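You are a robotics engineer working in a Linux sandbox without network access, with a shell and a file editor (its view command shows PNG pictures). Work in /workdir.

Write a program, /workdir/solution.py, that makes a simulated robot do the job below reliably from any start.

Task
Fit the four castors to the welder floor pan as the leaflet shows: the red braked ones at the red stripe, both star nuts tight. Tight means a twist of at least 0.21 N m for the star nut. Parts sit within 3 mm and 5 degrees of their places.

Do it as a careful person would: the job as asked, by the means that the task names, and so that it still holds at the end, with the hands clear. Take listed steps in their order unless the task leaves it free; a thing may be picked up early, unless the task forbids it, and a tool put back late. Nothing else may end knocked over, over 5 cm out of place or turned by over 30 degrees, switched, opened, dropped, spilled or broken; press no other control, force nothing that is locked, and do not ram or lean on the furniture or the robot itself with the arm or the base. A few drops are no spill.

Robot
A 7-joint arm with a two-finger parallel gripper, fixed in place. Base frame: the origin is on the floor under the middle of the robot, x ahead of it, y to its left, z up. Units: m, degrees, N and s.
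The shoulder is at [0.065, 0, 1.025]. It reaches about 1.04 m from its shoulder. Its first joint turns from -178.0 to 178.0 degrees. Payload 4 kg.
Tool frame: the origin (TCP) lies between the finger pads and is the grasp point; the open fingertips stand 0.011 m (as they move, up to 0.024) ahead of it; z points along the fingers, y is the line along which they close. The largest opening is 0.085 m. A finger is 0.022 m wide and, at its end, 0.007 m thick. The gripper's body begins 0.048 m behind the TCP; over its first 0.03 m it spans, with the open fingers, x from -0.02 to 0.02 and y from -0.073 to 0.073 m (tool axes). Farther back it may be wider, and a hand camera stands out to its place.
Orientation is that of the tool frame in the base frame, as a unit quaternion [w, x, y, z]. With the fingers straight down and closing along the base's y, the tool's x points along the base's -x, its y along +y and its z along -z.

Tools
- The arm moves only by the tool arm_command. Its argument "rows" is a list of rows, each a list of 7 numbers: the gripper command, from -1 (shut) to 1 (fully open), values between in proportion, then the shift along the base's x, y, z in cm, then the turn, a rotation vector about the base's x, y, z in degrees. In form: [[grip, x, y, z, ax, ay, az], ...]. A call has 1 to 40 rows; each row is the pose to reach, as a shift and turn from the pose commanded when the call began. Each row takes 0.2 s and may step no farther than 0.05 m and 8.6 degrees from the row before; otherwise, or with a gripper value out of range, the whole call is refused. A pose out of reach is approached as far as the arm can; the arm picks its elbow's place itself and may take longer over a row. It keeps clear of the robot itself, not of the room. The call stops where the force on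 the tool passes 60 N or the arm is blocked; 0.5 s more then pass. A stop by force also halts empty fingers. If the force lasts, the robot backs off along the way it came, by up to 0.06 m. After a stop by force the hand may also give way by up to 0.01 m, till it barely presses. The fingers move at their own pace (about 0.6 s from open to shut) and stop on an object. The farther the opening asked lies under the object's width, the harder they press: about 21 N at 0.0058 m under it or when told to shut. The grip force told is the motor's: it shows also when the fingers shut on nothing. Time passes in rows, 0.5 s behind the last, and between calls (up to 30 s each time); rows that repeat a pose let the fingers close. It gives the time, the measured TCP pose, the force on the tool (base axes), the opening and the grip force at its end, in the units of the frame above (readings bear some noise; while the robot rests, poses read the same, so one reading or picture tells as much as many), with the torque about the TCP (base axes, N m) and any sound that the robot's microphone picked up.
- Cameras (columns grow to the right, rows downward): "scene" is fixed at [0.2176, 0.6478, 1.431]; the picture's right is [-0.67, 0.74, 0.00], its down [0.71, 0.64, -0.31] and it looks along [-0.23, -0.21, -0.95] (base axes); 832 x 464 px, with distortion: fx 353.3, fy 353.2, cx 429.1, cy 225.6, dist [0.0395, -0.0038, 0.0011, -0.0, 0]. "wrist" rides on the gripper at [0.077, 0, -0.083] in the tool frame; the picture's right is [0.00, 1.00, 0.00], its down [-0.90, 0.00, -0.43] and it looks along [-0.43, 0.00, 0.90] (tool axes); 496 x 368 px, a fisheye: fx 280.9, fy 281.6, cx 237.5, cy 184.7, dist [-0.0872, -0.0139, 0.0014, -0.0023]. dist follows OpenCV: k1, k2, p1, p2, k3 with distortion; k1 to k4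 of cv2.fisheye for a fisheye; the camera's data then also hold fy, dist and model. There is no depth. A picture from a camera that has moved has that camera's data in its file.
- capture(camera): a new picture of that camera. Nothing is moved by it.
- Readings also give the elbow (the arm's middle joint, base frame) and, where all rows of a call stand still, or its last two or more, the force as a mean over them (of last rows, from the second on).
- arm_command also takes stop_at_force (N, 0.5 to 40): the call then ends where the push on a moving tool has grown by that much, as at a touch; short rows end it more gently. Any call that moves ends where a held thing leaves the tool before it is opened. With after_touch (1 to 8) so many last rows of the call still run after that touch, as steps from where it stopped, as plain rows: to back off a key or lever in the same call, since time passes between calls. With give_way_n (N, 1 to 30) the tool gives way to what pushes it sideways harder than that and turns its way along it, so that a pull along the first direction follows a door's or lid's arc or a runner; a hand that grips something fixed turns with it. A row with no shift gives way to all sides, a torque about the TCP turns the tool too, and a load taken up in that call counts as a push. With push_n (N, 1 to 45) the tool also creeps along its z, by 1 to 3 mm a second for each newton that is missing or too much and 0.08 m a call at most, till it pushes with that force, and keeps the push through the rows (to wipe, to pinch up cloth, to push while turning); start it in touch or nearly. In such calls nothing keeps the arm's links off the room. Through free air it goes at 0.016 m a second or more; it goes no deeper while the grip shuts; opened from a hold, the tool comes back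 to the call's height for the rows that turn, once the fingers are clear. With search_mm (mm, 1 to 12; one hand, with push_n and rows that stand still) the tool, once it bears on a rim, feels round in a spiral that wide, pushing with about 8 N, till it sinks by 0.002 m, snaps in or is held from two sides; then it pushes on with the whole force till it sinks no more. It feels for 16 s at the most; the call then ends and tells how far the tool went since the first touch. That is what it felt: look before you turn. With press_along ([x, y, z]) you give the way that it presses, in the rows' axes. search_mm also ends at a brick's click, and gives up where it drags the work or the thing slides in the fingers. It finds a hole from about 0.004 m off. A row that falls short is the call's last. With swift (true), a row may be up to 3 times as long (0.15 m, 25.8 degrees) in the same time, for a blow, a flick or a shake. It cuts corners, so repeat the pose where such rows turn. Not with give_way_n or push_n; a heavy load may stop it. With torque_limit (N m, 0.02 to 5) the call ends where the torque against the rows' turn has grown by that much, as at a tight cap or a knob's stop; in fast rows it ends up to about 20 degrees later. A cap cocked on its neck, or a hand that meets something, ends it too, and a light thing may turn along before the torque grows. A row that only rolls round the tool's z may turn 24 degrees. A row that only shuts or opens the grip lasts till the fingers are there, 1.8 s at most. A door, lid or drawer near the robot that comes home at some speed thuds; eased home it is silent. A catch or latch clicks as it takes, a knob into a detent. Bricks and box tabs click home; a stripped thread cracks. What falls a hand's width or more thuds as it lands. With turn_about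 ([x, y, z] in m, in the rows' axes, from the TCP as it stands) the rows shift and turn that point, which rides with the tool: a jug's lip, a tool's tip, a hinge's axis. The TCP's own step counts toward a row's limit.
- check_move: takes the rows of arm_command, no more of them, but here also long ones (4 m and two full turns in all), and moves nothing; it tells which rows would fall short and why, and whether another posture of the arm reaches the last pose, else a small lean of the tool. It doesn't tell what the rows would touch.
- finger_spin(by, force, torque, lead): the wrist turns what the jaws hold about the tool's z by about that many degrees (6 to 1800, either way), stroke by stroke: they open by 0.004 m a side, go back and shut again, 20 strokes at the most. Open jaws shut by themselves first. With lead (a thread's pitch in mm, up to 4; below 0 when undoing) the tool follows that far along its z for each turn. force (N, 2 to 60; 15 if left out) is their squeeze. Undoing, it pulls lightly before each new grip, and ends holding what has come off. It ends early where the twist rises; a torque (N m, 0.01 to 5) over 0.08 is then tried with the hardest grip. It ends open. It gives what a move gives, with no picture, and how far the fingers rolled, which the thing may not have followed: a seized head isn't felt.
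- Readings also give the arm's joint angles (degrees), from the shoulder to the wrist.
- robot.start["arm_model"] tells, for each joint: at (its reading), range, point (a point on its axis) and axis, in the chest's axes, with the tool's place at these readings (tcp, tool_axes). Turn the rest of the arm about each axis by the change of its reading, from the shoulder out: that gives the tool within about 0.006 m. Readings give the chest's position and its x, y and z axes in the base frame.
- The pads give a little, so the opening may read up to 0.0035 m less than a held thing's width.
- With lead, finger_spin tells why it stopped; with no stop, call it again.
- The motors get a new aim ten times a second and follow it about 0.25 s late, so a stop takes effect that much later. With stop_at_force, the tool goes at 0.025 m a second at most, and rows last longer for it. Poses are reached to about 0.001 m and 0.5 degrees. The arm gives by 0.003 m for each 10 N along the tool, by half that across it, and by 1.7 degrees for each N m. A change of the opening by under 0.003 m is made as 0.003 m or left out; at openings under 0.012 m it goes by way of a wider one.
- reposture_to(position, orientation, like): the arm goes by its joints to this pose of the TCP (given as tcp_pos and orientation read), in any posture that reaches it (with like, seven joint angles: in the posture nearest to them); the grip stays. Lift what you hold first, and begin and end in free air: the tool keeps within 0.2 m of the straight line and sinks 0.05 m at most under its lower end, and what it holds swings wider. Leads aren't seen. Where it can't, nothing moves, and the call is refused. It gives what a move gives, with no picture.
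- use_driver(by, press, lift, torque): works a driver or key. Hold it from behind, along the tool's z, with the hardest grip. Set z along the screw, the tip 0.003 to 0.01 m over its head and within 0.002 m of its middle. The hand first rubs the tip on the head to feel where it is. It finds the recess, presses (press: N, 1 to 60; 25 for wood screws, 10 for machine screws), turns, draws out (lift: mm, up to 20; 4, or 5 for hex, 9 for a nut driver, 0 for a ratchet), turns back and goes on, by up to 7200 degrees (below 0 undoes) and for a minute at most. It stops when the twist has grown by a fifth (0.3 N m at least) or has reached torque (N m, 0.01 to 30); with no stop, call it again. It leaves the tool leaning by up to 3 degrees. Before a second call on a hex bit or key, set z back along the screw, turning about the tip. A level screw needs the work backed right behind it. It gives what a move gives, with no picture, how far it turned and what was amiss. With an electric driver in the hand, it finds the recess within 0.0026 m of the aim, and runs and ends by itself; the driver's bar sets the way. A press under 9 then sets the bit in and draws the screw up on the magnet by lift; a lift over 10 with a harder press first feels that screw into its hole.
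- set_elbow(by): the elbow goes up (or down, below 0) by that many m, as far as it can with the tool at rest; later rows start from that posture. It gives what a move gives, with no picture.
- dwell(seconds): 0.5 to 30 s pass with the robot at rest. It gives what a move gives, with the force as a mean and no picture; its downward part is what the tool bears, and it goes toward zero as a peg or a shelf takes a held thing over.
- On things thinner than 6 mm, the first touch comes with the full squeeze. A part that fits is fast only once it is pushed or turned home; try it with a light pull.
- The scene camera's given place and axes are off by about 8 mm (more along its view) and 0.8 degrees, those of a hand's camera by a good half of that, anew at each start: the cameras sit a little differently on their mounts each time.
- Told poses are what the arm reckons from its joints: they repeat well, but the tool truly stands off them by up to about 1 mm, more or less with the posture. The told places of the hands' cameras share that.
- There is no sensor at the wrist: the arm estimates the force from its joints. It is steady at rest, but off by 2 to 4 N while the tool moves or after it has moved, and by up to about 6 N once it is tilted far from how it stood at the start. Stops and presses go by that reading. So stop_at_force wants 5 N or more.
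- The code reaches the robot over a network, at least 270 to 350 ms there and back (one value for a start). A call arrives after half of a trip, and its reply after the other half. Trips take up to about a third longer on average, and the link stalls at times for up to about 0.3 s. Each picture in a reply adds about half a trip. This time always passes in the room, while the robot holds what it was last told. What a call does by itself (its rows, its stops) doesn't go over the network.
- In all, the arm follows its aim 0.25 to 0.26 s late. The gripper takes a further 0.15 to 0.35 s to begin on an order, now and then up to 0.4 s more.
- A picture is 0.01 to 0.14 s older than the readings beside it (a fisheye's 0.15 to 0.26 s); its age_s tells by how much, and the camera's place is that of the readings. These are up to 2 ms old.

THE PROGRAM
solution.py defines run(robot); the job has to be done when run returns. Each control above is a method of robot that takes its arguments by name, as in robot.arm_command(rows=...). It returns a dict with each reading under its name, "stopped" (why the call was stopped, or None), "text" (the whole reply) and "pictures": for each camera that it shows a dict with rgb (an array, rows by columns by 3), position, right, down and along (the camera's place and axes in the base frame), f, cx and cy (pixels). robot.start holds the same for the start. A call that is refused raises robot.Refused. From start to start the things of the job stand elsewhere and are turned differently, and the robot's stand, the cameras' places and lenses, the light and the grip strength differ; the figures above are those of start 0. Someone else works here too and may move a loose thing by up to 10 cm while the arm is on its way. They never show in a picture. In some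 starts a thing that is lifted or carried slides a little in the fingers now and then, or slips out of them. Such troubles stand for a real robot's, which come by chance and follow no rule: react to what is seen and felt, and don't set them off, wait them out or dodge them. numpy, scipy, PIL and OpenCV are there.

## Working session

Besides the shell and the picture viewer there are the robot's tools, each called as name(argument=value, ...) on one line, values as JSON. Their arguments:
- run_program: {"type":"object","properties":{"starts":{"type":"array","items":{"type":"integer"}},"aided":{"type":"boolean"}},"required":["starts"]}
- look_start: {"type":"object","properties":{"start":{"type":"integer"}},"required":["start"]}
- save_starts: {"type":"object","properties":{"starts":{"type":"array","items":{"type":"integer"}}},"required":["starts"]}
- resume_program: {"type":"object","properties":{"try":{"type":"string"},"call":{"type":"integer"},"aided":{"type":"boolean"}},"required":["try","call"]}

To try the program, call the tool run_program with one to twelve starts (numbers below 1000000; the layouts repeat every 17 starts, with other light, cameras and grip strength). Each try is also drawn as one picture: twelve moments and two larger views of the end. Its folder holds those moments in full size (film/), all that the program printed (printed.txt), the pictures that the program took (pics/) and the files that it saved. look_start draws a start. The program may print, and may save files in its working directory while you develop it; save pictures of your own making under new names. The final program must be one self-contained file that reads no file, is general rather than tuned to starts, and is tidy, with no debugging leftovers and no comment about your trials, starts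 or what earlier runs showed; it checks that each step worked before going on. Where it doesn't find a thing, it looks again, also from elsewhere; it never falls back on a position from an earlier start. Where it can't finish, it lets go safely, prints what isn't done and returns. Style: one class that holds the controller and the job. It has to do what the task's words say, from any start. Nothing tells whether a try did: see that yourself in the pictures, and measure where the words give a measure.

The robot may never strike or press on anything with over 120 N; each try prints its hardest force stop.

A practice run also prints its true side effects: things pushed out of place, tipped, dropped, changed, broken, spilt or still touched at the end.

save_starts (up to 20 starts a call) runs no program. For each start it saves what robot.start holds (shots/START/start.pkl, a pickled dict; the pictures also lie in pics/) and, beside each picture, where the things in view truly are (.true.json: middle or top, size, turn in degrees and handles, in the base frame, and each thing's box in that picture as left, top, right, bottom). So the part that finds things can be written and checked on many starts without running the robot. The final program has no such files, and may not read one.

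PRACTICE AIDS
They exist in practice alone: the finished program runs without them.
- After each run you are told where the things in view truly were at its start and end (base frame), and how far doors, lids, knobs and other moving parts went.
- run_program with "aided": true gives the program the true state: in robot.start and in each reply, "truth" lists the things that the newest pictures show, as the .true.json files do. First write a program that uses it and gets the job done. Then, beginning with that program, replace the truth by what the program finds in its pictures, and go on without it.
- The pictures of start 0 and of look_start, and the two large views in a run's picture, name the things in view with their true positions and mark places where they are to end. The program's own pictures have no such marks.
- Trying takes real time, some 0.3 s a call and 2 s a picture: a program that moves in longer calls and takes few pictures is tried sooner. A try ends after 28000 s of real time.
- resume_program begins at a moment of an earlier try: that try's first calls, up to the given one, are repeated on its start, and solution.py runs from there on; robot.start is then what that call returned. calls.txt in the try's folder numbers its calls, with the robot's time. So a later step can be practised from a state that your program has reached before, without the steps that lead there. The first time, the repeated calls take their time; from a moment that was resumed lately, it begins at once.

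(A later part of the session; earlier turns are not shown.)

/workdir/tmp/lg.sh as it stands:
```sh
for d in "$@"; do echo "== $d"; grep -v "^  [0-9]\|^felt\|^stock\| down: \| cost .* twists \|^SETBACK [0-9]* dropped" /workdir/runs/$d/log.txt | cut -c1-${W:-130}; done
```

```bash
cd /workdir; W=105 sh tmp/lg.sh 025_start47 025_start48 025_start49 025_start50 025_start54 025_start57 | awk '/^SETBACK/{k=$3$4$5$6; if(k==p)next; p=k} {print}' | sed 's/ in pan .*//'
```

```text
== 025_start47
DROP braked castor height 100
INSPECT 4 t176 braked sc 0.90 askew True tilt 108 foot 19 err [-1.  -0.6 -0.6] true tilt 98
SETBACK 176 the fallen braked castor cannot be reached
INSPECT 6 t274 braked sc 0.90 askew True tilt 107 foot 19 err [-1.  -0.2 -0.6] true tilt 98
INSPECT 8 t373 braked sc 0.91 askew True tilt 108 foot 19 err [-1.  -0.2 -0.6] true tilt 98
INSPECT 10 t471 braked sc 0.90 askew True tilt 113 foot 17 err [-1.  -0.2 -0.6] true tilt 98
INSPECT 12 t558 braked sc 0.90 askew True tilt 108 foot 19 err [-1.  -0.2 -0.6] true tilt 98
INSPECT 14 t652 braked sc 0.90 askew True tilt 112 foot 18 err [-1.  -0.2 -0.6] true tilt 98
INSPECT 16 t749 braked sc 0.91 askew True tilt 107 foot 18 err [-1.  -0.2 -1.6] true tilt 98
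INSPECT 18 t843 braked sc 0.90 askew True tilt 108 foot 18 err [-1.  -0.2 -1.6] true tilt 98
INSPECT 20 t939 braked sc 0.90 askew True tilt 108 foot 19 err [-1.  -0.2 -0.6] true tilt 98
INSPECT 22 t1034 braked sc 0.91 askew True tilt 113 foot 17 err [-1.  -0.2 -0.6] true tilt 98
INSPECT 24 t1126 braked sc 0.91 askew True tilt 108 foot 19 err [-1.  -0.2 -0.6] true tilt 98
INSPECT 26 t1223 braked sc 0.91 askew True tilt 108 foot 19 err [-1.  -0.2 -0.6] true tilt 98
INSPECT 28 t1317 braked sc 0.91 askew True tilt 108 foot 19 err [-1.  -0.2 -0.6] true tilt 98
INSPECT 30 t1416 braked sc 0.90 askew True tilt 108 foot 19 err [-1.  -0.2 -0.6] true tilt 98
INSPECT 32 t1512 braked sc 0.91 askew True tilt 108 foot 18 err [-1.  -0.2 -1.6] true tilt 98
INSPECT 34 t1610 braked sc 0.90 askew True tilt 108 foot 19 err [-1.  -0.2 -0.6] true tilt 98
INSPECT 36 t1706 braked sc 0.91 askew True tilt 108 foot 19 err [-1.  -0.2 -0.6] true tilt 98
INSPECT 38 t1801 braked sc 0.90 askew True tilt 104 foot 17 err [-1.  -0.2 -0.6] true tilt 98
INSPECT 40 t1893 braked sc 0.91 askew True tilt 108 foot 19 err [-1.  -0.2 -0.6] true tilt 98
INSPECT 42 t1984 braked sc 0.91 askew True tilt 108 foot 18 err [-1.  -0.2 -1.6] true tilt 98
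INSPECT 44 t2068 braked sc 0.91 askew True tilt 108 foot 18 err [-1.  -0.2 -1.6] true tilt 98
NOT DONE: fit a braked castor, fit a braked castor, fit a plain castor, fit a plain castor, fit a clamp b
== 025_start48
DROP braked castor height 100
DROP braked castor height 77
INSPECT 7 t234 braked sc 0.92 askew True tilt 61 foot -7 err [ 1.  -0.2 -3.1] true tilt 28
righting: cost 0.4 width 0.02 leans 0 0
INSPECT 8 t324 braked sc 0.80 askew False tilt 0 foot 0 err [ 0.  -0.7  0.1] true tilt 0
DROP plain castor height 100
DROP plain castor height 78
INSPECT 33 t623 plain  sc 0.67 askew True tilt 2 foot 18 err [ 1.6  0.  -1. ] true tilt 0
righting: cost 0.0 width 0.0497 leans 0 0
INSPECT 34 t688 plain  sc 0.74 askew False tilt 0 foot 0 err [0.4 0.6 0.1] true tilt 0
  sound: 829 ['heard: thud']
DROP clamp bar height 100
DROP washer height 106
DROP star nut height 99
SETBACK 1280 the star nut is not where it was
INSPECT 105 t1334 star n sc 0.57 askew True tilt 90 foot -0 err [ 1.6  0.2 -0.6] true tilt 90
righting: cost 7.3 width 0.0275 leans -10 50
INSPECT 106 t1431 star n sc 0.78 askew False tilt 0 foot 0 err [0.5 0.  0.6] true tilt 0
DONE
== 025_start49
DROP braked castor height 64
INSPECT 4 t169 braked sc 0.92 askew True tilt 63 foot 16 err [-2.   0.5 -3.1] true tilt 30
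righting: cost 0.0 width 0.02 leans 0 0
INSPECT 5 t235 braked sc 0.76 askew False tilt 0 foot 0 err [-0.4  1.8  0.9] true tilt 0
DROP braked castor height 100
INSPECT 11 t344 braked sc 0.94 askew True tilt 69 foot 16 err [-0.6  0.4 -2.1] true tilt 10
righting: cost 0.1 width 0.02 leans 5 5
INSPECT 12 t426 braked sc 0.78 askew False tilt 0 foot 0 err [-0.4  0.6  0.9] true tilt 0
SEARCHED braked castor -0.3 None
DROP plain castor height 78
DROP plain castor height 100
INSPECT 40 t778 plain  sc 0.36 askew True tilt 23 foot -19 err [-196.6  -19.9   20. ] true tilt 102
INSPECT 41 t815 plain  sc 0.33 askew True tilt 16 foot -13 
INSPECT 42 t849 plain  sc 0.47 askew True tilt 0 foot 12 err [-16.1  17.8  38. ] true tilt 102
righting: cost 0.0 width 0.0497 leans 0 0
SETBACK 884 the fingers missed the plain castor
INSPECT 46 t969 plain  sc 0.36 askew True tilt 23 foot -18 err [-194.5   -2.1   21. ] true tilt 101
INSPECT 47 t1009 plain  sc 0.32 askew True tilt 16 foot -14 
INSPECT 48 t1044 plain  sc 0.58 askew True tilt 98 foot -8 err [-1.5 -0.3 -3.6] true tilt 101
righting: cost 5.0 width 0.0497 leans -20 60
  stop: 1110 stopped in row 5: the arm was blocked (upper arm on something outside); the commanded pose i
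INSPECT 49 t1122 plain  sc 0.74 askew False tilt 0 foot 0 err [ 0.3 -0.1  0.9] true tilt 0
  sound: 1305 ['heard: thud']
DROP clamp bar height 100
DROP washer height 106
  sound: 1658 ['heard: thud']
DROP star nut height 99
DONE
== 025_start50
DROP braked castor height 100
DROP braked castor height 101
INSPECT 9 t238 braked sc 0.84 askew True tilt 126 foot -2 err [-1.4  1.8 -1.6] true tilt 123
SETBACK 238 the fallen braked castor cannot be reached
INSPECT 13 t339 braked sc 0.84 askew True tilt 125 foot -2 err [-1.   2.2 -1.6] true tilt 123
INSPECT 17 t436 braked sc 0.84 askew True tilt 127 foot -3 err [-1.4  1.4 -1.6] true tilt 123
INSPECT 21 t536 braked sc 0.84 askew True tilt 127 foot -3 err [-1.   1.4 -1.6] true tilt 123
INSPECT 25 t624 braked sc 0.84 askew True tilt 125 foot -2 err [-1.   1.4 -1.6] true tilt 123
INSPECT 29 t716 braked sc 0.84 askew True tilt 126 foot -2 err [-1.4  1.8 -1.6] true tilt 123
INSPECT 33 t815 braked sc 0.85 askew True tilt 126 foot -2 err [-1.   1.4 -1.6] true tilt 123
INSPECT 37 t906 braked sc 0.84 askew True tilt 125 foot -2 err [-1.   2.2 -1.6] true tilt 123
INSPECT 41 t996 braked sc 0.85 askew True tilt 126 foot -2 err [-1.   1.4 -1.6] true tilt 123
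INSPECT 45 t1087 braked sc 0.84 askew True tilt 126 foot -2 err [-1.   1.4 -1.6] true tilt 123
INSPECT 49 t1177 braked sc 0.85 askew True tilt 126 foot -2 err [-1.   1.4 -1.6] true tilt 123
INSPECT 53 t1265 braked sc 0.85 askew True tilt 126 foot -2 err [-1.   1.4 -1.6] true tilt 123
INSPECT 57 t1357 braked sc 0.85 askew True tilt 126 foot -2 err [-1.   1.4 -1.6] true tilt 123
INSPECT 61 t1449 braked sc 0.84 askew True tilt 127 foot -3 err [-1.   1.4 -1.6] true tilt 123
INSPECT 65 t1542 braked sc 0.85 askew True tilt 126 foot -2 err [-1.   1.4 -1.6] true tilt 123
INSPECT 69 t1636 braked sc 0.84 askew True tilt 125 foot -2 err [-1.   1.4 -1.6] true tilt 123
INSPECT 73 t1728 braked sc 0.84 askew True tilt 126 foot -2 err [-1.   1.4 -1.6] true tilt 123
INSPECT 77 t1818 braked sc 0.84 askew True tilt 125 foot -2 err [-1.   1.4 -1.6] true tilt 123
INSPECT 81 t1912 braked sc 0.85 askew True tilt 126 foot -2 err [-1.   1.4 -1.6] true tilt 123
INSPECT 85 t1996 braked sc 0.84 askew True tilt 125 foot -2 err [-1.   2.2 -1.6] true tilt 123
NOT DONE: fit a braked castor, fit a braked castor, fit a plain castor, fit a plain castor, fit a clamp b
== 025_start54
DROP braked castor height 100
DROP braked castor height 82
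INSPECT 7 t241 braked sc 0.84 askew True tilt 129 foot -6 err [ 1.2 -1.4  0.4] true tilt 103
INSPECT 9 t340 braked sc 0.84 askew True tilt 129 foot -7 err [ 1.2 -1.4 -0.6] true tilt 103
INSPECT 11 t437 braked sc 0.84 askew True tilt 129 foot -7 err [ 1.2 -1.4 -0.6] true tilt 103
INSPECT 13 t534 braked sc 0.82 askew True tilt 115 foot -4 err [ 1.2 -0.2 -0.6] true tilt 103
INSPECT 15 t624 braked sc 0.84 askew True tilt 121 foot -5 err [ 1.2 -0.6 -0.6] true tilt 103
INSPECT 17 t715 braked sc 0.84 askew True tilt 121 foot -5 err [ 1.2 -1.  -0.6] true tilt 103
INSPECT 19 t813 braked sc 0.84 askew True tilt 129 foot -7 err [ 0.4 -1.4 -0.6] true tilt 103
INSPECT 21 t906 braked sc 0.84 askew True tilt 125 foot -6 err [ 1.2 -1.  -0.6] true tilt 103
INSPECT 23 t997 braked sc 0.83 askew True tilt 121 foot -5 err [ 1.2 -0.6 -0.6] true tilt 103
INSPECT 25 t1092 braked sc 0.84 askew True tilt 121 foot -5 err [ 1.2 -0.6 -0.6] true tilt 103
INSPECT 27 t1184 braked sc 0.82 askew True tilt 111 foot -2 err [ 1.2 -0.2 -0.6] true tilt 103
INSPECT 29 t1278 braked sc 0.83 askew True tilt 121 foot -5 err [ 1.2 -0.5 -0.6] true tilt 103
INSPECT 31 t1374 braked sc 0.83 askew True tilt 121 foot -5 err [ 1.2 -0.6 -0.6] true tilt 103
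INSPECT 33 t1469 braked sc 0.83 askew True tilt 121 foot -5 err [ 1.2 -0.5 -0.6] true tilt 103
INSPECT 35 t1564 braked sc 0.84 askew True tilt 125 foot -5 err [ 1.2 -1.   0.4] true tilt 103
INSPECT 37 t1660 braked sc 0.84 askew True tilt 121 foot -5 err [ 1.2 -0.6 -0.6] true tilt 103
INSPECT 39 t1753 braked sc 0.84 askew True tilt 129 foot -6 err [ 1.2 -1.4  0.4] true tilt 103
INSPECT 41 t1840 braked sc 0.84 askew True tilt 131 foot -7 err [ 1.2 -1.   0.4] true tilt 103
INSPECT 43 t1934 braked sc 0.84 askew True tilt 129 foot -7 err [ 1.2 -1.4 -0.6] true tilt 103
INSPECT 45 t2016 braked sc 0.84 askew True tilt 129 foot -7 err [ 1.2 -1.4 -0.6] true tilt 103
NOT DONE: fit a braked castor, fit a braked castor, fit a plain castor, fit a plain castor, fit a clamp b
== 025_start57
DROP braked castor height 63
DROP braked castor height 100
INSPECT 9 t264 braked sc 0.79 askew True tilt 116 foot -6 err [-0.8 -1.8 -2.6] true tilt 102
INSPECT 13 t372 braked sc 0.80 askew True tilt 116 foot -4 err [ 0.  -1.  -0.6] true tilt 102
INSPECT 17 t478 braked sc 0.80 askew True tilt 99 foot -6 err [ 0.  -1.  -2.6] true tilt 102
INSPECT 21 t576 braked sc 0.80 askew True tilt 121 foot -6 err [-0.4 -1.  -0.6] true tilt 102
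INSPECT 25 t678 braked sc 0.80 askew True tilt 99 foot -6 err [ 0.  -1.  -2.6] true tilt 102
INSPECT 29 t777 braked sc 0.80 askew True tilt 99 foot -6 err [ 0.  -1.  -2.6] true tilt 102
INSPECT 33 t880 braked sc 0.80 askew True tilt 120 foot -7 err [-0.4 -1.4 -1.6] true tilt 102
INSPECT 37 t984 braked sc 0.80 askew True tilt 100 foot -5 err [ 0.  -1.  -2.6] true tilt 102
INSPECT 41 t1094 braked sc 0.81 askew True tilt 98 foot -6 err [ 0.  -1.  -2.6] true tilt 102
INSPECT 45 t1207 braked sc 0.79 askew True tilt 120 foot -6 err [-0.4 -0.6 -0.6] true tilt 102
INSPECT 49 t1312 braked sc 0.80 askew True tilt 105 foot -3 err [ 0.  -1.  -2.6] true tilt 102
INSPECT 53 t1422 braked sc 0.80 askew True tilt 121 foot -6 err [ 0.  -1.  -0.6] true tilt 102
INSPECT 57 t1532 braked sc 0.79 askew True tilt 96 foot -8 err [-0.4 -1.4 -2.6] true tilt 102
INSPECT 61 t1636 braked sc 0.80 askew True tilt 100 foot -5 err [ 0.  -1.  -2.6] true tilt 102
INSPECT 65 t1746 braked sc 0.80 askew True tilt 100 foot -5 err [ 0.  -1.  -2.6] true tilt 102
INSPECT 69 t1854 braked sc 0.79 askew True tilt 122 foot -6 err [-0.4 -0.6 -0.6] true tilt 102
INSPECT 73 t1950 braked sc 0.79 askew True tilt 105 foot -3 err [ 0.  -1.  -2.6] true tilt 102
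INSPECT 77 t2051 braked sc 0.80 askew True tilt 98 foot -6 err [ 0.  -1.8 -1.6] true tilt 102
INSPECT 81 t2156 braked sc 0.79 askew True tilt 120 foot -7 err [-0.4 -0.6 -1.6] true tilt 102
INSPECT 85 t2252 braked sc 0.80 askew True tilt 100 foot -5 err [ 0.  -1.  -2.6] true tilt 102
NOT DONE: fit a braked castor, fit a braked castor, fit a plain castor, fit a plain castor, fit a clamp b
```

```bash
cd /workdir && wc -l src/*.py && cat build.sh && cat src/a_head.py
```

```text
  626 src/a_head.py
  289 src/b_ctrl.py
  650 src/c_job.py
   72 src/z_dev.py
  120 src/z_exp.py
 1757 total
cd /workdir && (cat src/a_head.py src/b_ctrl.py src/c_job.py src/${1:-z_dev}.py) > solution.py && python -c "import solution"
"""Fits four castors to the welder floor pan, in the order of the leaflet.

Braked castors (at the red stripe), plain castors, clamp bars, washers, star nuts.
Things are found by matching solid models to colour maps and measured by fitting their
edges in the wrist camera, whose mount is first calibrated on the pan's markings.
Lengths are in m (shapes of parts in mm), angles in degrees, poses are 4 x 4 matrices.
"""
import itertools
from types import SimpleNamespace

import cv2
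import numpy as np
from scipy import ndimage
from scipy.optimize import least_squares
from scipy.spatial.transform import Rotation

MM = 0.001
UP = np.array([0.0, 0.0, 1.0])

SHOULDER = np.array([0.065, 0.0, 1.025])
HAND_LENGTH = 0.3095                    # wrist centre to TCP
UPPER_ARM, FOREARM = 0.421, 0.314
WRIST_RANGE = (0.265, 0.722)            # usable distance of the wrist from the shoulder
LEAST_BEND = 10                         # of the wrist, which may flip over when it is straight
CAMERA_IN_TOOL = np.array([0.077, 0.0, -0.083])
CAMERA_AXES = Rotation.from_euler("zy", [90, -25.5], degrees=True).as_matrix().T
FULL_OPENING = 0.085
BENCH_GUESS = 0.73                      # replaced by the measured height
CELL = 0.005                            # of the bench map, which spans the arm's reach
MAP_HALF = 1.1

PAN_TOP, STUD_TOP = 0.020, 0.053        # above the pan's foot
STUD_X, SEAT_Y = 0.090, 0.066           # the stripe is at the pan's -x end
PLATE, BOSS, WASHER, NUT = 0.0025, 0.017, 0.002, 0.013
REST_TOP, REST_SPAN = 0.015, 0.029
PIN = 0.006
PITCH, THREAD = 0.00125, 0.0075         # of the studs; a nut runs down by the thread's length

TONES = ("shade", "warmth", "blueness")
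CASTORS = ("braked castor", "plain castor")
ORDER = CASTORS + ("clamp bar", "washer", "star nut")
FORK, WHEEL, TREAD = 0.030, 0.020, 0.0497   # widths by which a castor may be held
WIDTHS = {"clamp bar": 0.026, "washer": 0.024, "star nut": 0.0275}
PLAY = 0.016                            # extra opening with which the fingers pass a part
NUT_PLAY = 0.012                        # the same between two strokes on a nut
HOVER = 0.055                           # height over a grasp from which the part is measured
TURN_STEP = 7.5                         # the most that the hand turns in a row
SWEEP = 45                              # of a stroke on a nut; longer ones drag the pan along
TIGHT = 0.21                            # N m
BAR_DRAG = 2.0                          # tightening drags a bar round by about this much
RUN_DOWN, MOST_STROKES = 46, 86         # strokes on a nut before it can be tight, and in all
CRUISE = 0.10                           # a height over the bench that clears all the parts
CLEARANCE = 0.025                       # between a carried part and what it passes over
MOST_STEPS, MOST_SETBACKS = 70, 14


# ---------------------------------------------------------------- geometry

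def frame(position=(0, 0, 0), yaw=0.0, pitch=0.0, roll=0.0):
    pose = np.eye(4)
    pose[:3, :3] = Rotation.from_euler("ZYX", [yaw, pitch, roll], degrees=True).as_matrix()
    pose[:3, 3] = position
    return pose


def tool_frame(position, heading, lean=0.0):
    """Fingers down, camera behind the heading; lean tips the wrist towards the heading."""
    return frame(position, heading, 180.0 + lean)


def shifted(pose, by):
    return frame(by) @ pose


def place(pose, points):
    return points @ pose[:3, :3].T + pose[:3, 3]


def yaw_of(pose):
    return np.degrees(np.arctan2(-pose[0, 1], pose[1, 1]))


def lean_of(tool):
    return np.degrees(np.arctan2(tool[2, 0], -tool[2, 2]))


def tilt_of(pose):
    return np.degrees(np.arccos(np.clip(pose[2, 2], -1, 1)))


def wrap(angle, period=360.0):
    return (angle + period / 2) % period - period / 2


def direction(angle):
    return np.array([np.cos(np.radians(angle)), np.sin(np.radians(angle)), 0.0])


def azimuth(position):
    return np.degrees(np.arctan2(position[1] - SHOULDER[1], position[0] - SHOULDER[0]))


def radius(position):
    return np.hypot(position[0] - SHOULDER[0], position[1] - SHOULDER[1])


def apart(one, other):
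    return np.linalg.norm(one[:2, 3] - other[:2, 3])


def ramp(value, zero, one):
    return np.clip((value - zero) / (one - zero), 0, 1)


def fingertip(opening):
    """How far the fingertips stand ahead of the TCP."""
    return 0.057 * np.sqrt(1 - (opening / 0.114 - 0.103) ** 2) - 0.0327


# ---------------------------------------------------------------- shapes (given in mm)

def box(xs, ys, zs):
    return np.array(list(itertools.product(xs, ys, zs)), float) * MM


def lattice(xs, ys, zs, step=8):
    return box(*(np.linspace(a, b, int(np.ceil((b - a) / step)) + 1) for a, b in (xs, ys, zs)))


def drum(size, zs, x=0, y=0):
    turn = np.radians(np.arange(0, 360, 18))
    return np.array([(x + size * np.cos(a), y + size * np.sin(a), z) for a in turn for z in zs]) * MM


def axle_drum(size, ys):
    return drum(size, ys, 14, 41)[:, [0, 2, 1]]


def rim(size, zs, x=0, y=0, inward=False, count=32):
    """Edge samples round a circle: x, y, outward normal, lower and upper height."""
    turn = np.arange(count) * 2 * np.pi / count
    sign = -1 if inward else 1
    return np.array([((x + size * np.cos(a)) * MM, (y + size * np.sin(a)) * MM,
                      sign * np.cos(a), sign * np.sin(a), zs[0] * MM, zs[1] * MM) for a in turn])


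def border(xs, ys, zs, step, corner):
    """Edge samples along a rectangle, without its corners."""
    def along(a, b):
        count = max(1, int((b - a - 2 * corner) / step))
        return a + corner + (np.arange(count) + 0.5) * (b - a - 2 * corner) / count
    rows = [(x, y, 0, n) for y, n in zip(ys, (-1, 1)) for x in along(*xs)]
    rows += [(x, y, n, 0) for x, n in zip(xs, (-1, 1)) for y in along(*ys)]
    return np.array([(x * MM, y * MM, nx, ny, zs[0] * MM, zs[1] * MM) for x, y, nx, ny in rows])


def castor_model(body, tyre, pedal):
    """x runs along the trail, from the middle of the plate's underside."""
    corners = list(itertools.product((-20, 20), repeat=2))
    plate = np.vstack([drum(5, (0, PLATE / MM), x, y) for x, y in corners])
    base = [(body, plate), (body, drum(18, (3, 11)))] + [(body, box((20, 48), (-9.5, 9.5), (10, 13)))] * pedal
    legs = [np.vstack([box((-12, 14), ys, (11,)), axle_drum(7, ys)]) for ys in ((-14, -11), (11, 14))]
    pieces = base + [("any", leg) for leg in legs]
    pieces += [(tyre, np.vstack([axle_drum(23.5, (-10, 10)), axle_drum(25, (-4, 4))]))]
    for side, leg in zip((-1, 1), legs):
        pieces += [("any", axle_drum(15, (10 * side,)), (0, side, 0)), ("any", leg, (0, side, 0))]
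    pieces += [(*piece, -UP) for piece in base]
    edges = [border((-25, 25), (-25, 25), (0, PLATE / MM), 1.2, 5)]
    edges += [rim(3, (0, PLATE / MM), x, y, inward=True, count=14) for x, y in corners]
    edges += [rim(5, (0, PLATE / MM), x, y, count=24)[[k + 2, k + 3, k + 4]]
              for (x, y), k in zip(corners, (12, 6, 18, 0))]
    return SimpleNamespace(pieces=pieces, edges=np.vstack(edges), key=tyre, heart=(0.014, 0, 0.041), key_z=0.048,
                           blob=0.018, period=360, height=0.066, screens=slice(1, None),
                           rests=[(0, 0), (69, 0), (-108, 0), (0, 98), (0, -98)])


def all_models():
    """Each model has coloured convex pieces in the order of drawing, edge samples, a key colour (in a blob of
    a certain size, at key_z), a heart, the period of its turn, the pieces that may screen its edges, and the
    pitch and roll of the ways in which it may come to rest."""
    stripe, slot_x = ((-57.95, -34.92), (-95.07, 95.07)), (-9.2, 46.48)
    slots = [(slot_x, (13.34 * k - 0.94, 13.34 * k + 3.62)) for k in range(-4, 5)]
    top = (PAN_TOP / MM,) * 2
    pan = SimpleNamespace(
        pieces=[("grey", box((-130, 130), (-100, 100), (0, top[0]))), ("red", box(*stripe, top))]
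        + [("any", box(slot_x, (-55, 58), top))]
        + [("any", drum(4, (top[0], STUD_TOP / MM), x)) for x in (-STUD_X / MM, STUD_X / MM)],
        edges=np.vstack([border((-130, 130), (-100, 100), (0, top[0]), 6, 3), border(*stripe, top, 4, 2)]
                        + [border(*slot, top, 7, 2) for slot in slots]),
        key="red", heart=(0, 0, PAN_TOP), key_z=PAN_TOP, blob=0.02, period=360, height=PAN_TOP, screens=slice(3, 5))
    bar = SimpleNamespace(
        pieces=[("yellow", box((-45.5, 45.5), (-11, 11), (0, 4))), ("yellow", drum(13, (0, 17))),
                ("dark", drum(3.6, (17,)))],
        edges=np.vstack([border((-45.5, 45.5), (-11, 11), (0, 4), 1.5, 1), rim(4.3, (17, 17), inward=True),
                         rim(13, (17, 17))]),
        key="yellow", heart=(0, 0, 0.0085), key_z=0.008, blob=0.022, period=180, height=BOSS, screens=slice(1, 2),
        rests=[(0, 0)])
    rest = SimpleNamespace(
        pieces=[("wood", box((-50, 50), (-22, 22), (0, 5)))]
        + [("wood", box((x - 6, x + 6), (-22, 22), (5, 15))) for x in (-29, 29)]
        + [("any", drum(13, (16,), x)) for x in (-29, 29)],
        edges=border((-50, 50), (-22, 22), (0, 5), 2, 1),
        key="wood", heart=(0, 0, 0.006), key_z=0.006, blob=0.03, period=180, height=REST_TOP, screens=slice(0))
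    washer = SimpleNamespace(
        pieces=[("grey", drum(12, (0, 2)))],
        edges=np.vstack([rim(12, (0, 2), count=64), rim(4.4, (0, 2), inward=True, count=24)]),
        key="grey", heart=(0, 0, 0.001), period=0, height=WASHER, screens=slice(0))
    nut = SimpleNamespace(
        pieces=[("dark", drum(13.4, (0, 13))), ("brass", drum(6.3, (13,)), UP), ("any", drum(4.6, (13,)), UP)],
        edges=np.vstack([rim(6.35, (13, 13), count=40), rim(4.1, (13, 13), inward=True, count=24)]),
        key="knob", heart=(0, 0, 0.0065), key_z=0.011, blob=0.022, period=0, height=NUT, screens=slice(0),
        rests=[(0, 0), (0, 90)])
    return {"pan": pan, "braked castor": castor_model("grey", "red", True),
            "plain castor": castor_model("dark", "dark", False), "clamp bar": bar,
            "washer rest": rest, "washer": washer, "star nut": nut}


MODELS = all_models()


def hand_boxes(opening):
    """The hand as boxes (x, y and z ranges in the tool frame, mm), the finger pads first."""
    half, tip = opening / MM / 2, fingertip(opening) / MM
    boxes = []
    for side in (-1, 1):
        boxes.insert(0, ((-11, 11), sorted((side * half, side * (half + 8))), (tip - 38, tip)))
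        boxes.append(((-11, 11), sorted((side * half, side * (half + 15))), (tip - 40, tip - 18)))
        boxes.append(((-19, 19), sorted((side * half, side * (half + 33))), (-75, tip - 36)))
    return boxes + [((-20, 20), (-45, 45), (-78, -48))]


def hand_points(opening):
    upper = [((-58, 40), (-40, 40), (-115, -75)), ((62, 98), (-22, 22), (-105, -75)),
             ((-45, 80), (-45, 45), (-160, -125)), ((-65, 65), (-65, 65), (-370, -220))]
    return np.vstack([lattice(*b) for b in hand_boxes(opening)] + [lattice(*b, step=22) for b in upper])


# ---------------------------------------------------------------- pictures

def project(view, points):
    """Pixel places of points in the base frame."""
    seen = (points - view.position) @ view.axes.T
    x, y, z = seen[..., 0], seen[..., 1], seen[..., 2]
    k = view.dist
    if view.fisheye:
        r = np.hypot(x, y) + 1e-12
        angle = np.minimum(np.arctan2(r, z), 1.3)
        scale = angle * np.polyval([k[3], k[2], k[1], k[0], 1], angle ** 2) / r
        x, y = x * scale, y * scale
    else:
        x, y = np.clip(x / np.maximum(z, 1e-3), -2.2, 2.2), np.clip(y / np.maximum(z, 1e-3), -2.2, 2.2)
        r2 = x * x + y * y
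        scale = np.polyval([k[4], k[1], k[0], 1], r2)
        x, y = (x * scale + 2 * k[2] * x * y + k[3] * (r2 + 2 * x * x),
                y * scale + k[2] * (r2 + 2 * y * y) + 2 * k[3] * x * y)
    return np.stack([view.focal[0] * x + view.centre[0], view.focal[1] * y + view.centre[1]], -1)


def sample(image, pixels, how=cv2.INTER_LINEAR):
    pixels = pixels.astype(np.float32)
    return cv2.remap(image, pixels[..., 0], pixels[..., 1], how)


def remount(view, mount):
    """Sets the camera's place from its told place and the error of its mount."""
    view.position = view.told_position + mount[:3] @ view.told_axes
    view.axes = Rotation.from_rotvec(mount[3:]).as_matrix() @ view.told_axes


def clear_pixels(view):
    """1 where the picture shows the room, 0 at the hand and outside the lens."""
    clear = np.ones(view.rgb.shape[:2], np.uint8)
    if view.fisheye:
        rows, columns = np.indices(clear.shape)
        clear[np.hypot(columns - view.centre[0], rows - view.centre[1]) > 0.88 * view.focal[0]] = 0
        for ranges in hand_boxes(view.opening):
            pixels = project(view, place(view.tool, lattice(*ranges)))
            cv2.fillConvexPoly(clear, cv2.convexHull(np.rint(pixels).astype(np.int32)), 0)
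    return cv2.erode(clear, np.ones((5, 5), np.uint8), borderValue=0).astype(np.float32)


def bench_colour(rgb):
    """Log colour of the green bench, or None if too little of it shows."""
    r, g, b = np.moveaxis(np.log(cv2.blur(rgb, (3, 3)) + 4.0), -1, 0)
    green = (2 * g - r - b > 0.28) & (g - r > 0.15) & (g - b > -0.05) & (g > 3.7)
    return np.array([np.median(c[green]) for c in (r, g, b)]) if green.mean() > 0.02 else None


def colour_maps(rgb, bench):
    """How well each pixel fits each colour (0 to 1), and its tones, with the bench as the reference."""
    logs = np.log(cv2.GaussianBlur(rgb.astype(np.float32), (0, 0), 0.6) + 4) - np.float32(bench + [0.31, 0, 0.13])
    r, g, b = np.moveaxis(logs, -1, 0)
    green = ramp(g - r, 0.12, 0.2) * ramp(g - b, -0.03, 0.04) * ramp(g - b, 0.5, 0.35) * ramp(g, -1.0, -0.7)
    light = logs.max(-1) - cv2.blur(green * g, (61, 61)) / (cv2.blur(green, (61, 61)) + 0.02)
    dark = ramp(light, -0.3, -0.6) * (1 - green)
    red = ramp(r - g, 0.35, 0.65) * ramp(g - b, 0.7, 0.45)
    yellow = ramp(g - b, 0.45, 0.7) * ramp(r - g, 0.6, 0.4)
    grey = (1 - green) * ramp(light, -0.75, -0.45) * ramp(r - b, 0.25, 0.12)
    wood = ramp(r - b, 0.15, 0.27) * ramp(g - b, 0.6, 0.42) * ramp(r - g, 0.45, 0.3) * ramp(g - b, 0.05, 0.13)
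    brass = ramp(r - b, 0.1, 0.35) * ramp(r - g, 0.6, 0.4) * ramp(light, -0.9, -0.6)
    r, g, b = np.moveaxis(np.sqrt((rgb + 4.0) / np.exp(bench)).astype(np.float32), -1, 0)
    dusky = (1 - green) * (1 - red) * (1 - yellow) * ramp(light, -0.05, -0.4)
    return {"green": green, "shiny": 1 - 0.3 * green, "dusky": dusky, "dark": dark * (1 - red), "red": red, "yellow": yellow, "grey": grey,
            "wood": wood, "brass": brass, "knob": np.maximum(dark * (1 - red), brass),
            "shade": (r + g + b) / 3, "warmth": 1.3 * (r - g), "blueness": 1.3 * (b - g)}


def level_grid(middle, z, cells, step):
    """Points of a level square; the first index runs along y, the second along x."""
< truncated lines 318-345 >
..."any" else -1 for n in names])
    middle, slack = np.mean([heart_of(model, pose) for pose in poses], 0), int(round(span / step))
    extent = max(np.hypot(*piece[1][:, :2].T).max() for piece in model.pieces)
    cells = int((1.1 * extent + 0.8 * model.height) / step) + 4
    grid = level_grid(middle, middle[2], cells + slack, step)
    halo = np.ones((2 * max(2, int(0.003 / step)) + 1,) * 2, np.uint8)
    layers = []
    for view in views:
        pixels = project(view, grid)
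        clear = sample(view.clear, pixels)
        maps = [sample(view.maps[c], pixels) for c in colours]
        own = np.max([m for c, m in zip(colours, maps) if c in (names[0], model.key) and c != "shiny"], 0)
        signed = np.dstack([(2 * m - 1) * clear for m in maps + [1 - own]])
        layers.append((view, signed, clear, sharpness(view, middle)))
    best = (-1.0, poses[0])
    for pose in poses:
        total, seen = 0.0, 0.0
        for view, signed, clear, weight in layers:
            canvas = draw(view, model, pose, middle, cells, step)
            near = cv2.dilate(canvas, halo)
            x, y, wide, high = cv2.boundingRect(near)
            parts = [slots[canvas] == k for k in range(len(colours))] + [(near > 0) & (canvas == 0)]
            template = np.dstack(parts)[y:y + high, x:x + wide].astype(np.float32)
            shares = np.sqrt(template.sum((0, 1)) + 1)
            template /= shares * shares.sum()
            window = np.s_[y:y + high + 2 * slack, x:x + wide + 2 * slack]
            total = total + weight * cv2.matchTemplate(signed[window], template, cv2.TM_CCORR)
            seen = seen + weight * cv2.matchTemplate(clear[window], template.sum(-1), cv2.TM_CCORR)
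        scores = total / np.maximum(seen, 0.5 * sum(layer[3] for layer in layers))
        row, column = np.unravel_index(np.argmax(scores), scores.shape)
        if scores[row, column] > best[0]:
            best = (float(scores[row, column]), shifted(pose, [(column - slack) * step, (row - slack) * step, 0]))
    return best


def heart_of(model, pose):
    return place(pose, np.array(model.heart))


def foot_of(model, pose):
    return np.vstack(solids(model, pose))[:, 2].min()


def turns_of(pose, angles):
    return [frame(pose[:3, 3], angle) @ shifted(pose, -pose[:3, 3]) for angle in angles]


def best_views(views, point, count):
    """The views that show the point best."""
    patch = level_grid(point, point[2], 2, 0.012)
    worth = [sample(v.clear, project(v, patch)).mean() ** 3 * sharpness(v, point) for v in views]
    order = np.argsort(worth)[::-1][:count]
    return [views[k] for k in order if worth[k] > 0.15 * max(worth)]


def recognise(views, model, pose, span):
    """Matches a model of unknown turn near a place: coarsely, then finely."""
    step = 0.005 if model is MODELS["pan"] else model.blob / 9 if model.period else 0.001
    _, pose = match(views, model, turns_of(pose, np.arange(0, model.period or 1, 10)), span, step)
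    return match(views, model, turns_of(pose, np.arange(-8, 9, 2) if model.period else [0]), 3 * step, step / 2)


def identify(views, model, spot, floors):
    """Matches a part that may lie anyhow near a spot: first its ways to rest, then any height and tilt."""
    laxer = {"grey": "shiny", "dark": "dusky"}
    pieces = [(laxer.get(colour, colour), *rest) for colour, *rest in model.pieces]
    model = SimpleNamespace(**{**vars(model), "pieces": pieces, "key": laxer.get(model.key, model.key)})
    tries = []
    for floor, (pitch, roll) in itertools.product(floors, model.rests):
        pose = frame(spot, 0, pitch, roll) @ frame(np.negative(model.heart))
        pose = shifted(pose, (floor - foot_of(model, pose)) * UP)
        yaws = range(0, 360, 15) if model.period or roll else [0]
        poses = [frame(spot, yaw) @ shifted(pose, -spot) for yaw in yaws]
        tries.append(match(views, model, poses, 0.03, model.blob / 10))
    tries.sort(key=lambda entry: -entry[0])
    return max((refine(views, model, pose) for _, pose in tries[:2]), key=lambda entry: entry[0])


def refine(views, model, pose):
    """Climbs to the best match by ever smaller changes of height and turn."""
    for size in (1, 1, 1, 1, 0.5, 0.5, 0.5, 0.25, 0.25):
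        heart = heart_of(model, pose)
        steps = np.vstack([np.zeros(4), np.eye(4), -np.eye(4)]) * size * (0.004, 8, 8, 8)
        poses = [frame(heart + rise * UP, *turn) @ shifted(pose, -heart) for rise, *turn in steps]
        score, pose = match(views, model, poses, 0.004, model.blob / 22)
    return score, pose


def edge_points(view, model, pose):
    """The model's edge samples as the view shows them, in the model's frame.

    Of a wall that faces the camera, the upper or the lower edge may show: both are listed, as twins."""
    x, y, nx, ny, low, high = model.edges.T
    eye = place(np.linalg.inv(pose), view.position)
    low = np.where(nx * (eye[0] - x) + ny * (eye[1] - y) > 0, low, high)
    upper, lower, walls = np.c_[x, y, high], np.c_[x, y, low], np.flatnonzero(low < high)
    numbers = np.r_[np.arange(len(x)), walls]
    return np.vstack([upper, lower[walls]]), np.vstack([lower, upper[walls]]), numbers


def find_edges(view, model, pose, span):
    """For each edge sample, the nearest strong colour step across it, within span pixels."""
    points, twins, numbers = edge_points(view, model, pose)
    normals = np.c_[model.edges[numbers, 2:4], 0 * numbers]
    pixels = project(view, place(pose, points))
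    along = project(view, place(pose, points + 1e-4 * np.cross(UP, normals))) - pixels
    along /= np.linalg.norm(along, axis=1, keepdims=True)
    across = np.c_[-along[:, 1], along[:, 0]]
    offsets = np.arange(-span - 1.25, span + 1.3, 0.25)
    line = pixels[:, None] + across[:, None] * offsets[None, :, None]
    profile = sum(sample(view.tones, line + k * along[:, None], cv2.INTER_CUBIC) for k in (-0.8, 0, 0.8)) / 3
    steps = np.linalg.norm(profile[:, 6:] - profile[:, :-6], axis=-1)
    offsets = offsets[3:-3]
    peak = np.argmax((steps * np.exp(-0.5 * (offsets / (1.2 * span)) ** 2))[:, 2:-2], 1) + 2
    before, at, after = (steps[np.arange(len(peak)), peak + k] for k in (-2, 0, 2))
    bend = np.minimum(before - 2 * at + after, -1e-6)
    offset = offsets[peak] + 0.5 * np.clip(0.5 * (before - after) / bend, -1, 1)
    shown = sample(view.clear, line).min(1) > 0.5
    for screen in solids(model, pose)[model.screens]:
        higher = screen[:, 2].max() - pose[2, 3] > points[:, 2] + 0.002
        for probe in (points + 0.0012 * normals, points + 0.0002 * normals):
            shown &= ~higher | (sample(cover(view, [screen]), project(view, place(pose, probe))[None])[0] < 0.5)
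    good = shown & (at > 0.06) & (at >= before) & (at >= after)
    return SimpleNamespace(view=view, points=np.stack([points[good], twins[good]]), across=across[good],
                           pixels=(pixels + across * offset[:, None])[good], weights=ramp(at[good], 0.0, 0.25),
                           numbers=numbers[good], shown=len(set(numbers[shown])))


def edge_errors(found, pose):
    own, twin = ((project(found.view, place(pose, found.points)) - found.pixels) * found.across).sum(-1)
    return np.where(np.abs(own) < np.abs(twin), own, twin) * found.weights


def cover(view, pieces):
    """1 where the view shows any of the given point sets' hulls."""
    canvas = np.zeros(view.rgb.shape[:2], np.uint8)
    for points in pieces:
        cv2.fillConvexPoly(canvas, cv2.convexHull(np.rint(project(view, points)).astype(np.int32)), 1)
    return canvas.astype(np.float32)


def solids(model, pose):
    return [place(pose, piece[1]) for piece in model.pieces]


def without(view, pieces):
    """The view with these solids blanked out."""
    blank = cv2.dilate(cover(view, pieces), np.ones((5, 5), np.uint8))
    return SimpleNamespace(**{**vars(view), "clear": view.clear * (1 - blank)})


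def nudged(pose, change):
    """The pose moved (m) and turned (radians) in its own axes."""
    step = frame(change[:3])
    step[:3, :3] = Rotation.from_rotvec(change[3:]).as_matrix()
    return pose @ step


def fit(views, model, pose, spread, spans=(4, 2.5, 1.5, 1.2)):
    """Fits a model's edges; spread is the doubt about x, y, z (mm) and the three turns (degrees).

    Gives the pose, the share of the edge samples in view that agree with it, and their number."""
    spread = np.r_[np.multiply(spread[:3], MM), np.radians(spread[3:])]
    change = np.zeros(6)
    for span in spans:
        now = nudged(pose, change * spread)
        found = [find_edges(view, model, now, span) for view in views]

        def errors(values):
            tried = nudged(pose, values * spread)
            pixels = np.concatenate([edge_errors(f, tried) for f in found]) / (0.3 * span)
            return np.r_[0.5 * np.sign(pixels) * np.sqrt(np.log1p(pixels ** 2)), values]
        change = least_squares(errors, change, diff_step=None, x_scale=1.0, max_nfev=25).x
    pose = nudged(pose, change * spread)
    agreeing = sum(len(set(f.numbers[np.abs(edge_errors(f, pose)) < 0.7 * f.weights])) for f in found)
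    return pose, agreeing / max(1, sum(f.shown for f in found)), agreeing


def fit_level(view, model, pose, doubt, turn):
    """Fits a part that lies level at a known height; doubt is in mm, turn in degrees."""
    tries = []
    for start in turns_of(pose, (0, -6, 6, -12, 12) if model.period else (0,)):
        tries.append(fit([view], model, start, (doubt, doubt, 0.02, 0.02, 0.02, turn if model.period else 0.02), (2.5, 1.5, 1.2)))
        if tries[-1][1] > 0.65:
            break
    return max(tries, key=lambda entry: entry[2] * (1.2 if entry is tries[0] else 1))


def make_view(picture, opening, mount, bench):
    """A picture with its camera's data, its colour maps and the tool pose that goes with it."""
    u, _, v = np.linalg.svd(np.array([picture["right"], picture["down"], picture["along"]], float))
    view = SimpleNamespace(
        rgb=picture["rgb"], tool=frame(picture["position"]), opening=opening, told_axes=u @ v,
        told_position=np.array(picture["position"], float), fisheye=picture.get("model") == "fisheye",
        focal=(picture["f"], picture.get("fy", picture["f"])), centre=(picture["cx"], picture["cy"]),
        dist=np.array(picture.get("dist", np.zeros(5)), float))
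    view.tool[:3, :3] = view.told_axes.T @ CAMERA_AXES
    view.tool = view.tool @ frame(-CAMERA_IN_TOOL)
    remount(view, mount)
    view.clear = clear_pixels(view)
    view.maps = colour_maps(view.rgb, bench)
    view.tones = np.dstack([view.maps[tone] for tone in TONES])
    return view


def bench_grid(z):
    return level_grid(SHOULDER, z, round(MAP_HALF / CELL), CELL)


def cells_of(points):
    """Columns and rows of points in the bench map."""
    return np.rint((points[..., :2] - SHOULDER[:2] + MAP_HALF) / CELL).clip(0, 2 * MAP_HALF / CELL).astype(np.int32)


def at_cells(chart, points):
    cells = cells_of(points)
    return chart[cells[..., 1], cells[..., 0]]


def grown(chart, by):
    size = 2 * round(by / CELL) + 1
    return cv2.dilate(chart, cv2.getStructuringElement(cv2.MORPH_ELLIPSE, (size, size)))


def relief(pieces):
    """A bench map of the heights of the solids' tops; 0 where there is none."""
    chart = np.zeros((2 * round(MAP_HALF / CELL) + 1,) * 2, np.float32)
    for points in sorted((p for p in pieces if np.ptp(p[:, 2]) > 1e-6), key=lambda p: p[:, 2].max()):
        cv2.fillConvexPoly(chart, cv2.convexHull(cells_of(points)), float(points[:, 2].max()))
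    return chart


def bench_colours(views, z):
    """Maps of where some view shows the bench's green, and of where it is bare: green or its yellow line."""
    pixels = [project(view, bench_grid(z)) for view in views]
    green, yellow = (np.max([sample(v.maps[c] * v.clear, p) for v, p in zip(views, pixels)], 0) > 0.6
                     for c in ("green", "yellow"))
    green = ndimage.binary_opening(green, iterations=2)
    return green, ndimage.binary_opening(ndimage.binary_closing(green | yellow), iterations=2)


def bench_plan(green, z):
    """Maps of the bench's top and of what lies past its ends, and the way across it."""
    grid = bench_grid(z)
    labels = ndimage.label(ndimage.binary_dilation(green, iterations=4))[0] * green
    spots = grid[labels == np.argmax(np.bincount(labels[green]))] - SHOULDER

    def near_edge(angle):
        counts, depths = np.histogram(spots @ direction(angle), np.arange(0.05, 0.6, 0.002))
        steps = ndimage.gaussian_filter1d(counts.astype(float), 2.5, order=1)
        return steps.max(), depths[steps.argmax()], angle
    _, depth, angle = max(map(near_edge, np.arange(0.25, 360, 0.5)))
    across, along = direction(angle), direction(angle + 90)
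    lengthwise, (first, last) = (grid - SHOULDER) @ along, np.percentile(spots @ along, [0.5, 99.5])
    ends = (lengthwise < first - 0.005) | (lengthwise > last + 0.005)
    return SimpleNamespace(top=~ends & ((grid - SHOULDER) @ across > depth - 0.005), ends=ends, across=across)


def mosaic(views, colour, grid):
    """A colour's map on a grid of points, each view weighted by its sharpness."""
    total, seen = 0.0, 1e-6
    for view in views:
        pixels = project(view, grid)
        weight = sample(view.clear, pixels) * sharpness(view, grid) ** 2
        total, seen = total + weight * sample(view.maps[colour], pixels), seen + weight
    return (total / seen).astype(np.float32)


def rings(views, middle, span):
    """Places round a middle and level with it where a washer seems to lie, each with its score, the best first."""
    grid = level_grid(middle, middle[2] + WASHER, round(span / MM) + 15, MM)
    tones = np.dstack([mosaic(views, colour, grid) for colour in TONES])
    grey, scores = mosaic(views, "grey", grid), 0
    for angle in range(0, 360, 15):
        offsets = [np.rint(size * direction(angle)[:2]).astype(int) for size in (2, 7, 10, 14)]
        steps = np.linalg.norm(np.diff([np.roll(tones, offset, (0, 1)) for offset in offsets], axis=0), axis=-1)
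        scores += ramp(np.minimum(steps[0], steps[2]) - steps[1], -0.02, 0.06) * np.roll(grey, offsets[1], (0, 1)) / 24
    scores = cv2.GaussianBlur(scores, (0, 0), 1.5)
    peaks = (scores == ndimage.maximum_filter(scores, 21)) & (scores > 0.2) & (np.abs(grid - middle).max(-1) <= span)
    return sorted(zip(scores[peaks], map(frame, grid[peaks] - WASHER * UP)), key=lambda entry: -entry[0])


def candidates(views, model, z, where, count, doubt=0.0):
    """Places where the model's key colour is densest, less the doubt about each."""
    grid, size = bench_grid(z + model.key_z), model.blob / CELL
    share = mosaic(views, model.key, grid)
    dense = cv2.GaussianBlur(share, (0, 0), 0.4 * size) - 0.8 * cv2.GaussianBlur(share, (0, 0), 2.0 * size)
    peaks = (dense == ndimage.maximum_filter(dense, 7)) & (dense > 0.15) & where
    order = np.argsort((doubt - dense)[peaks])[:count]
    return [frame(point - model.key_z * UP) for point in grid[peaks][order]]
```

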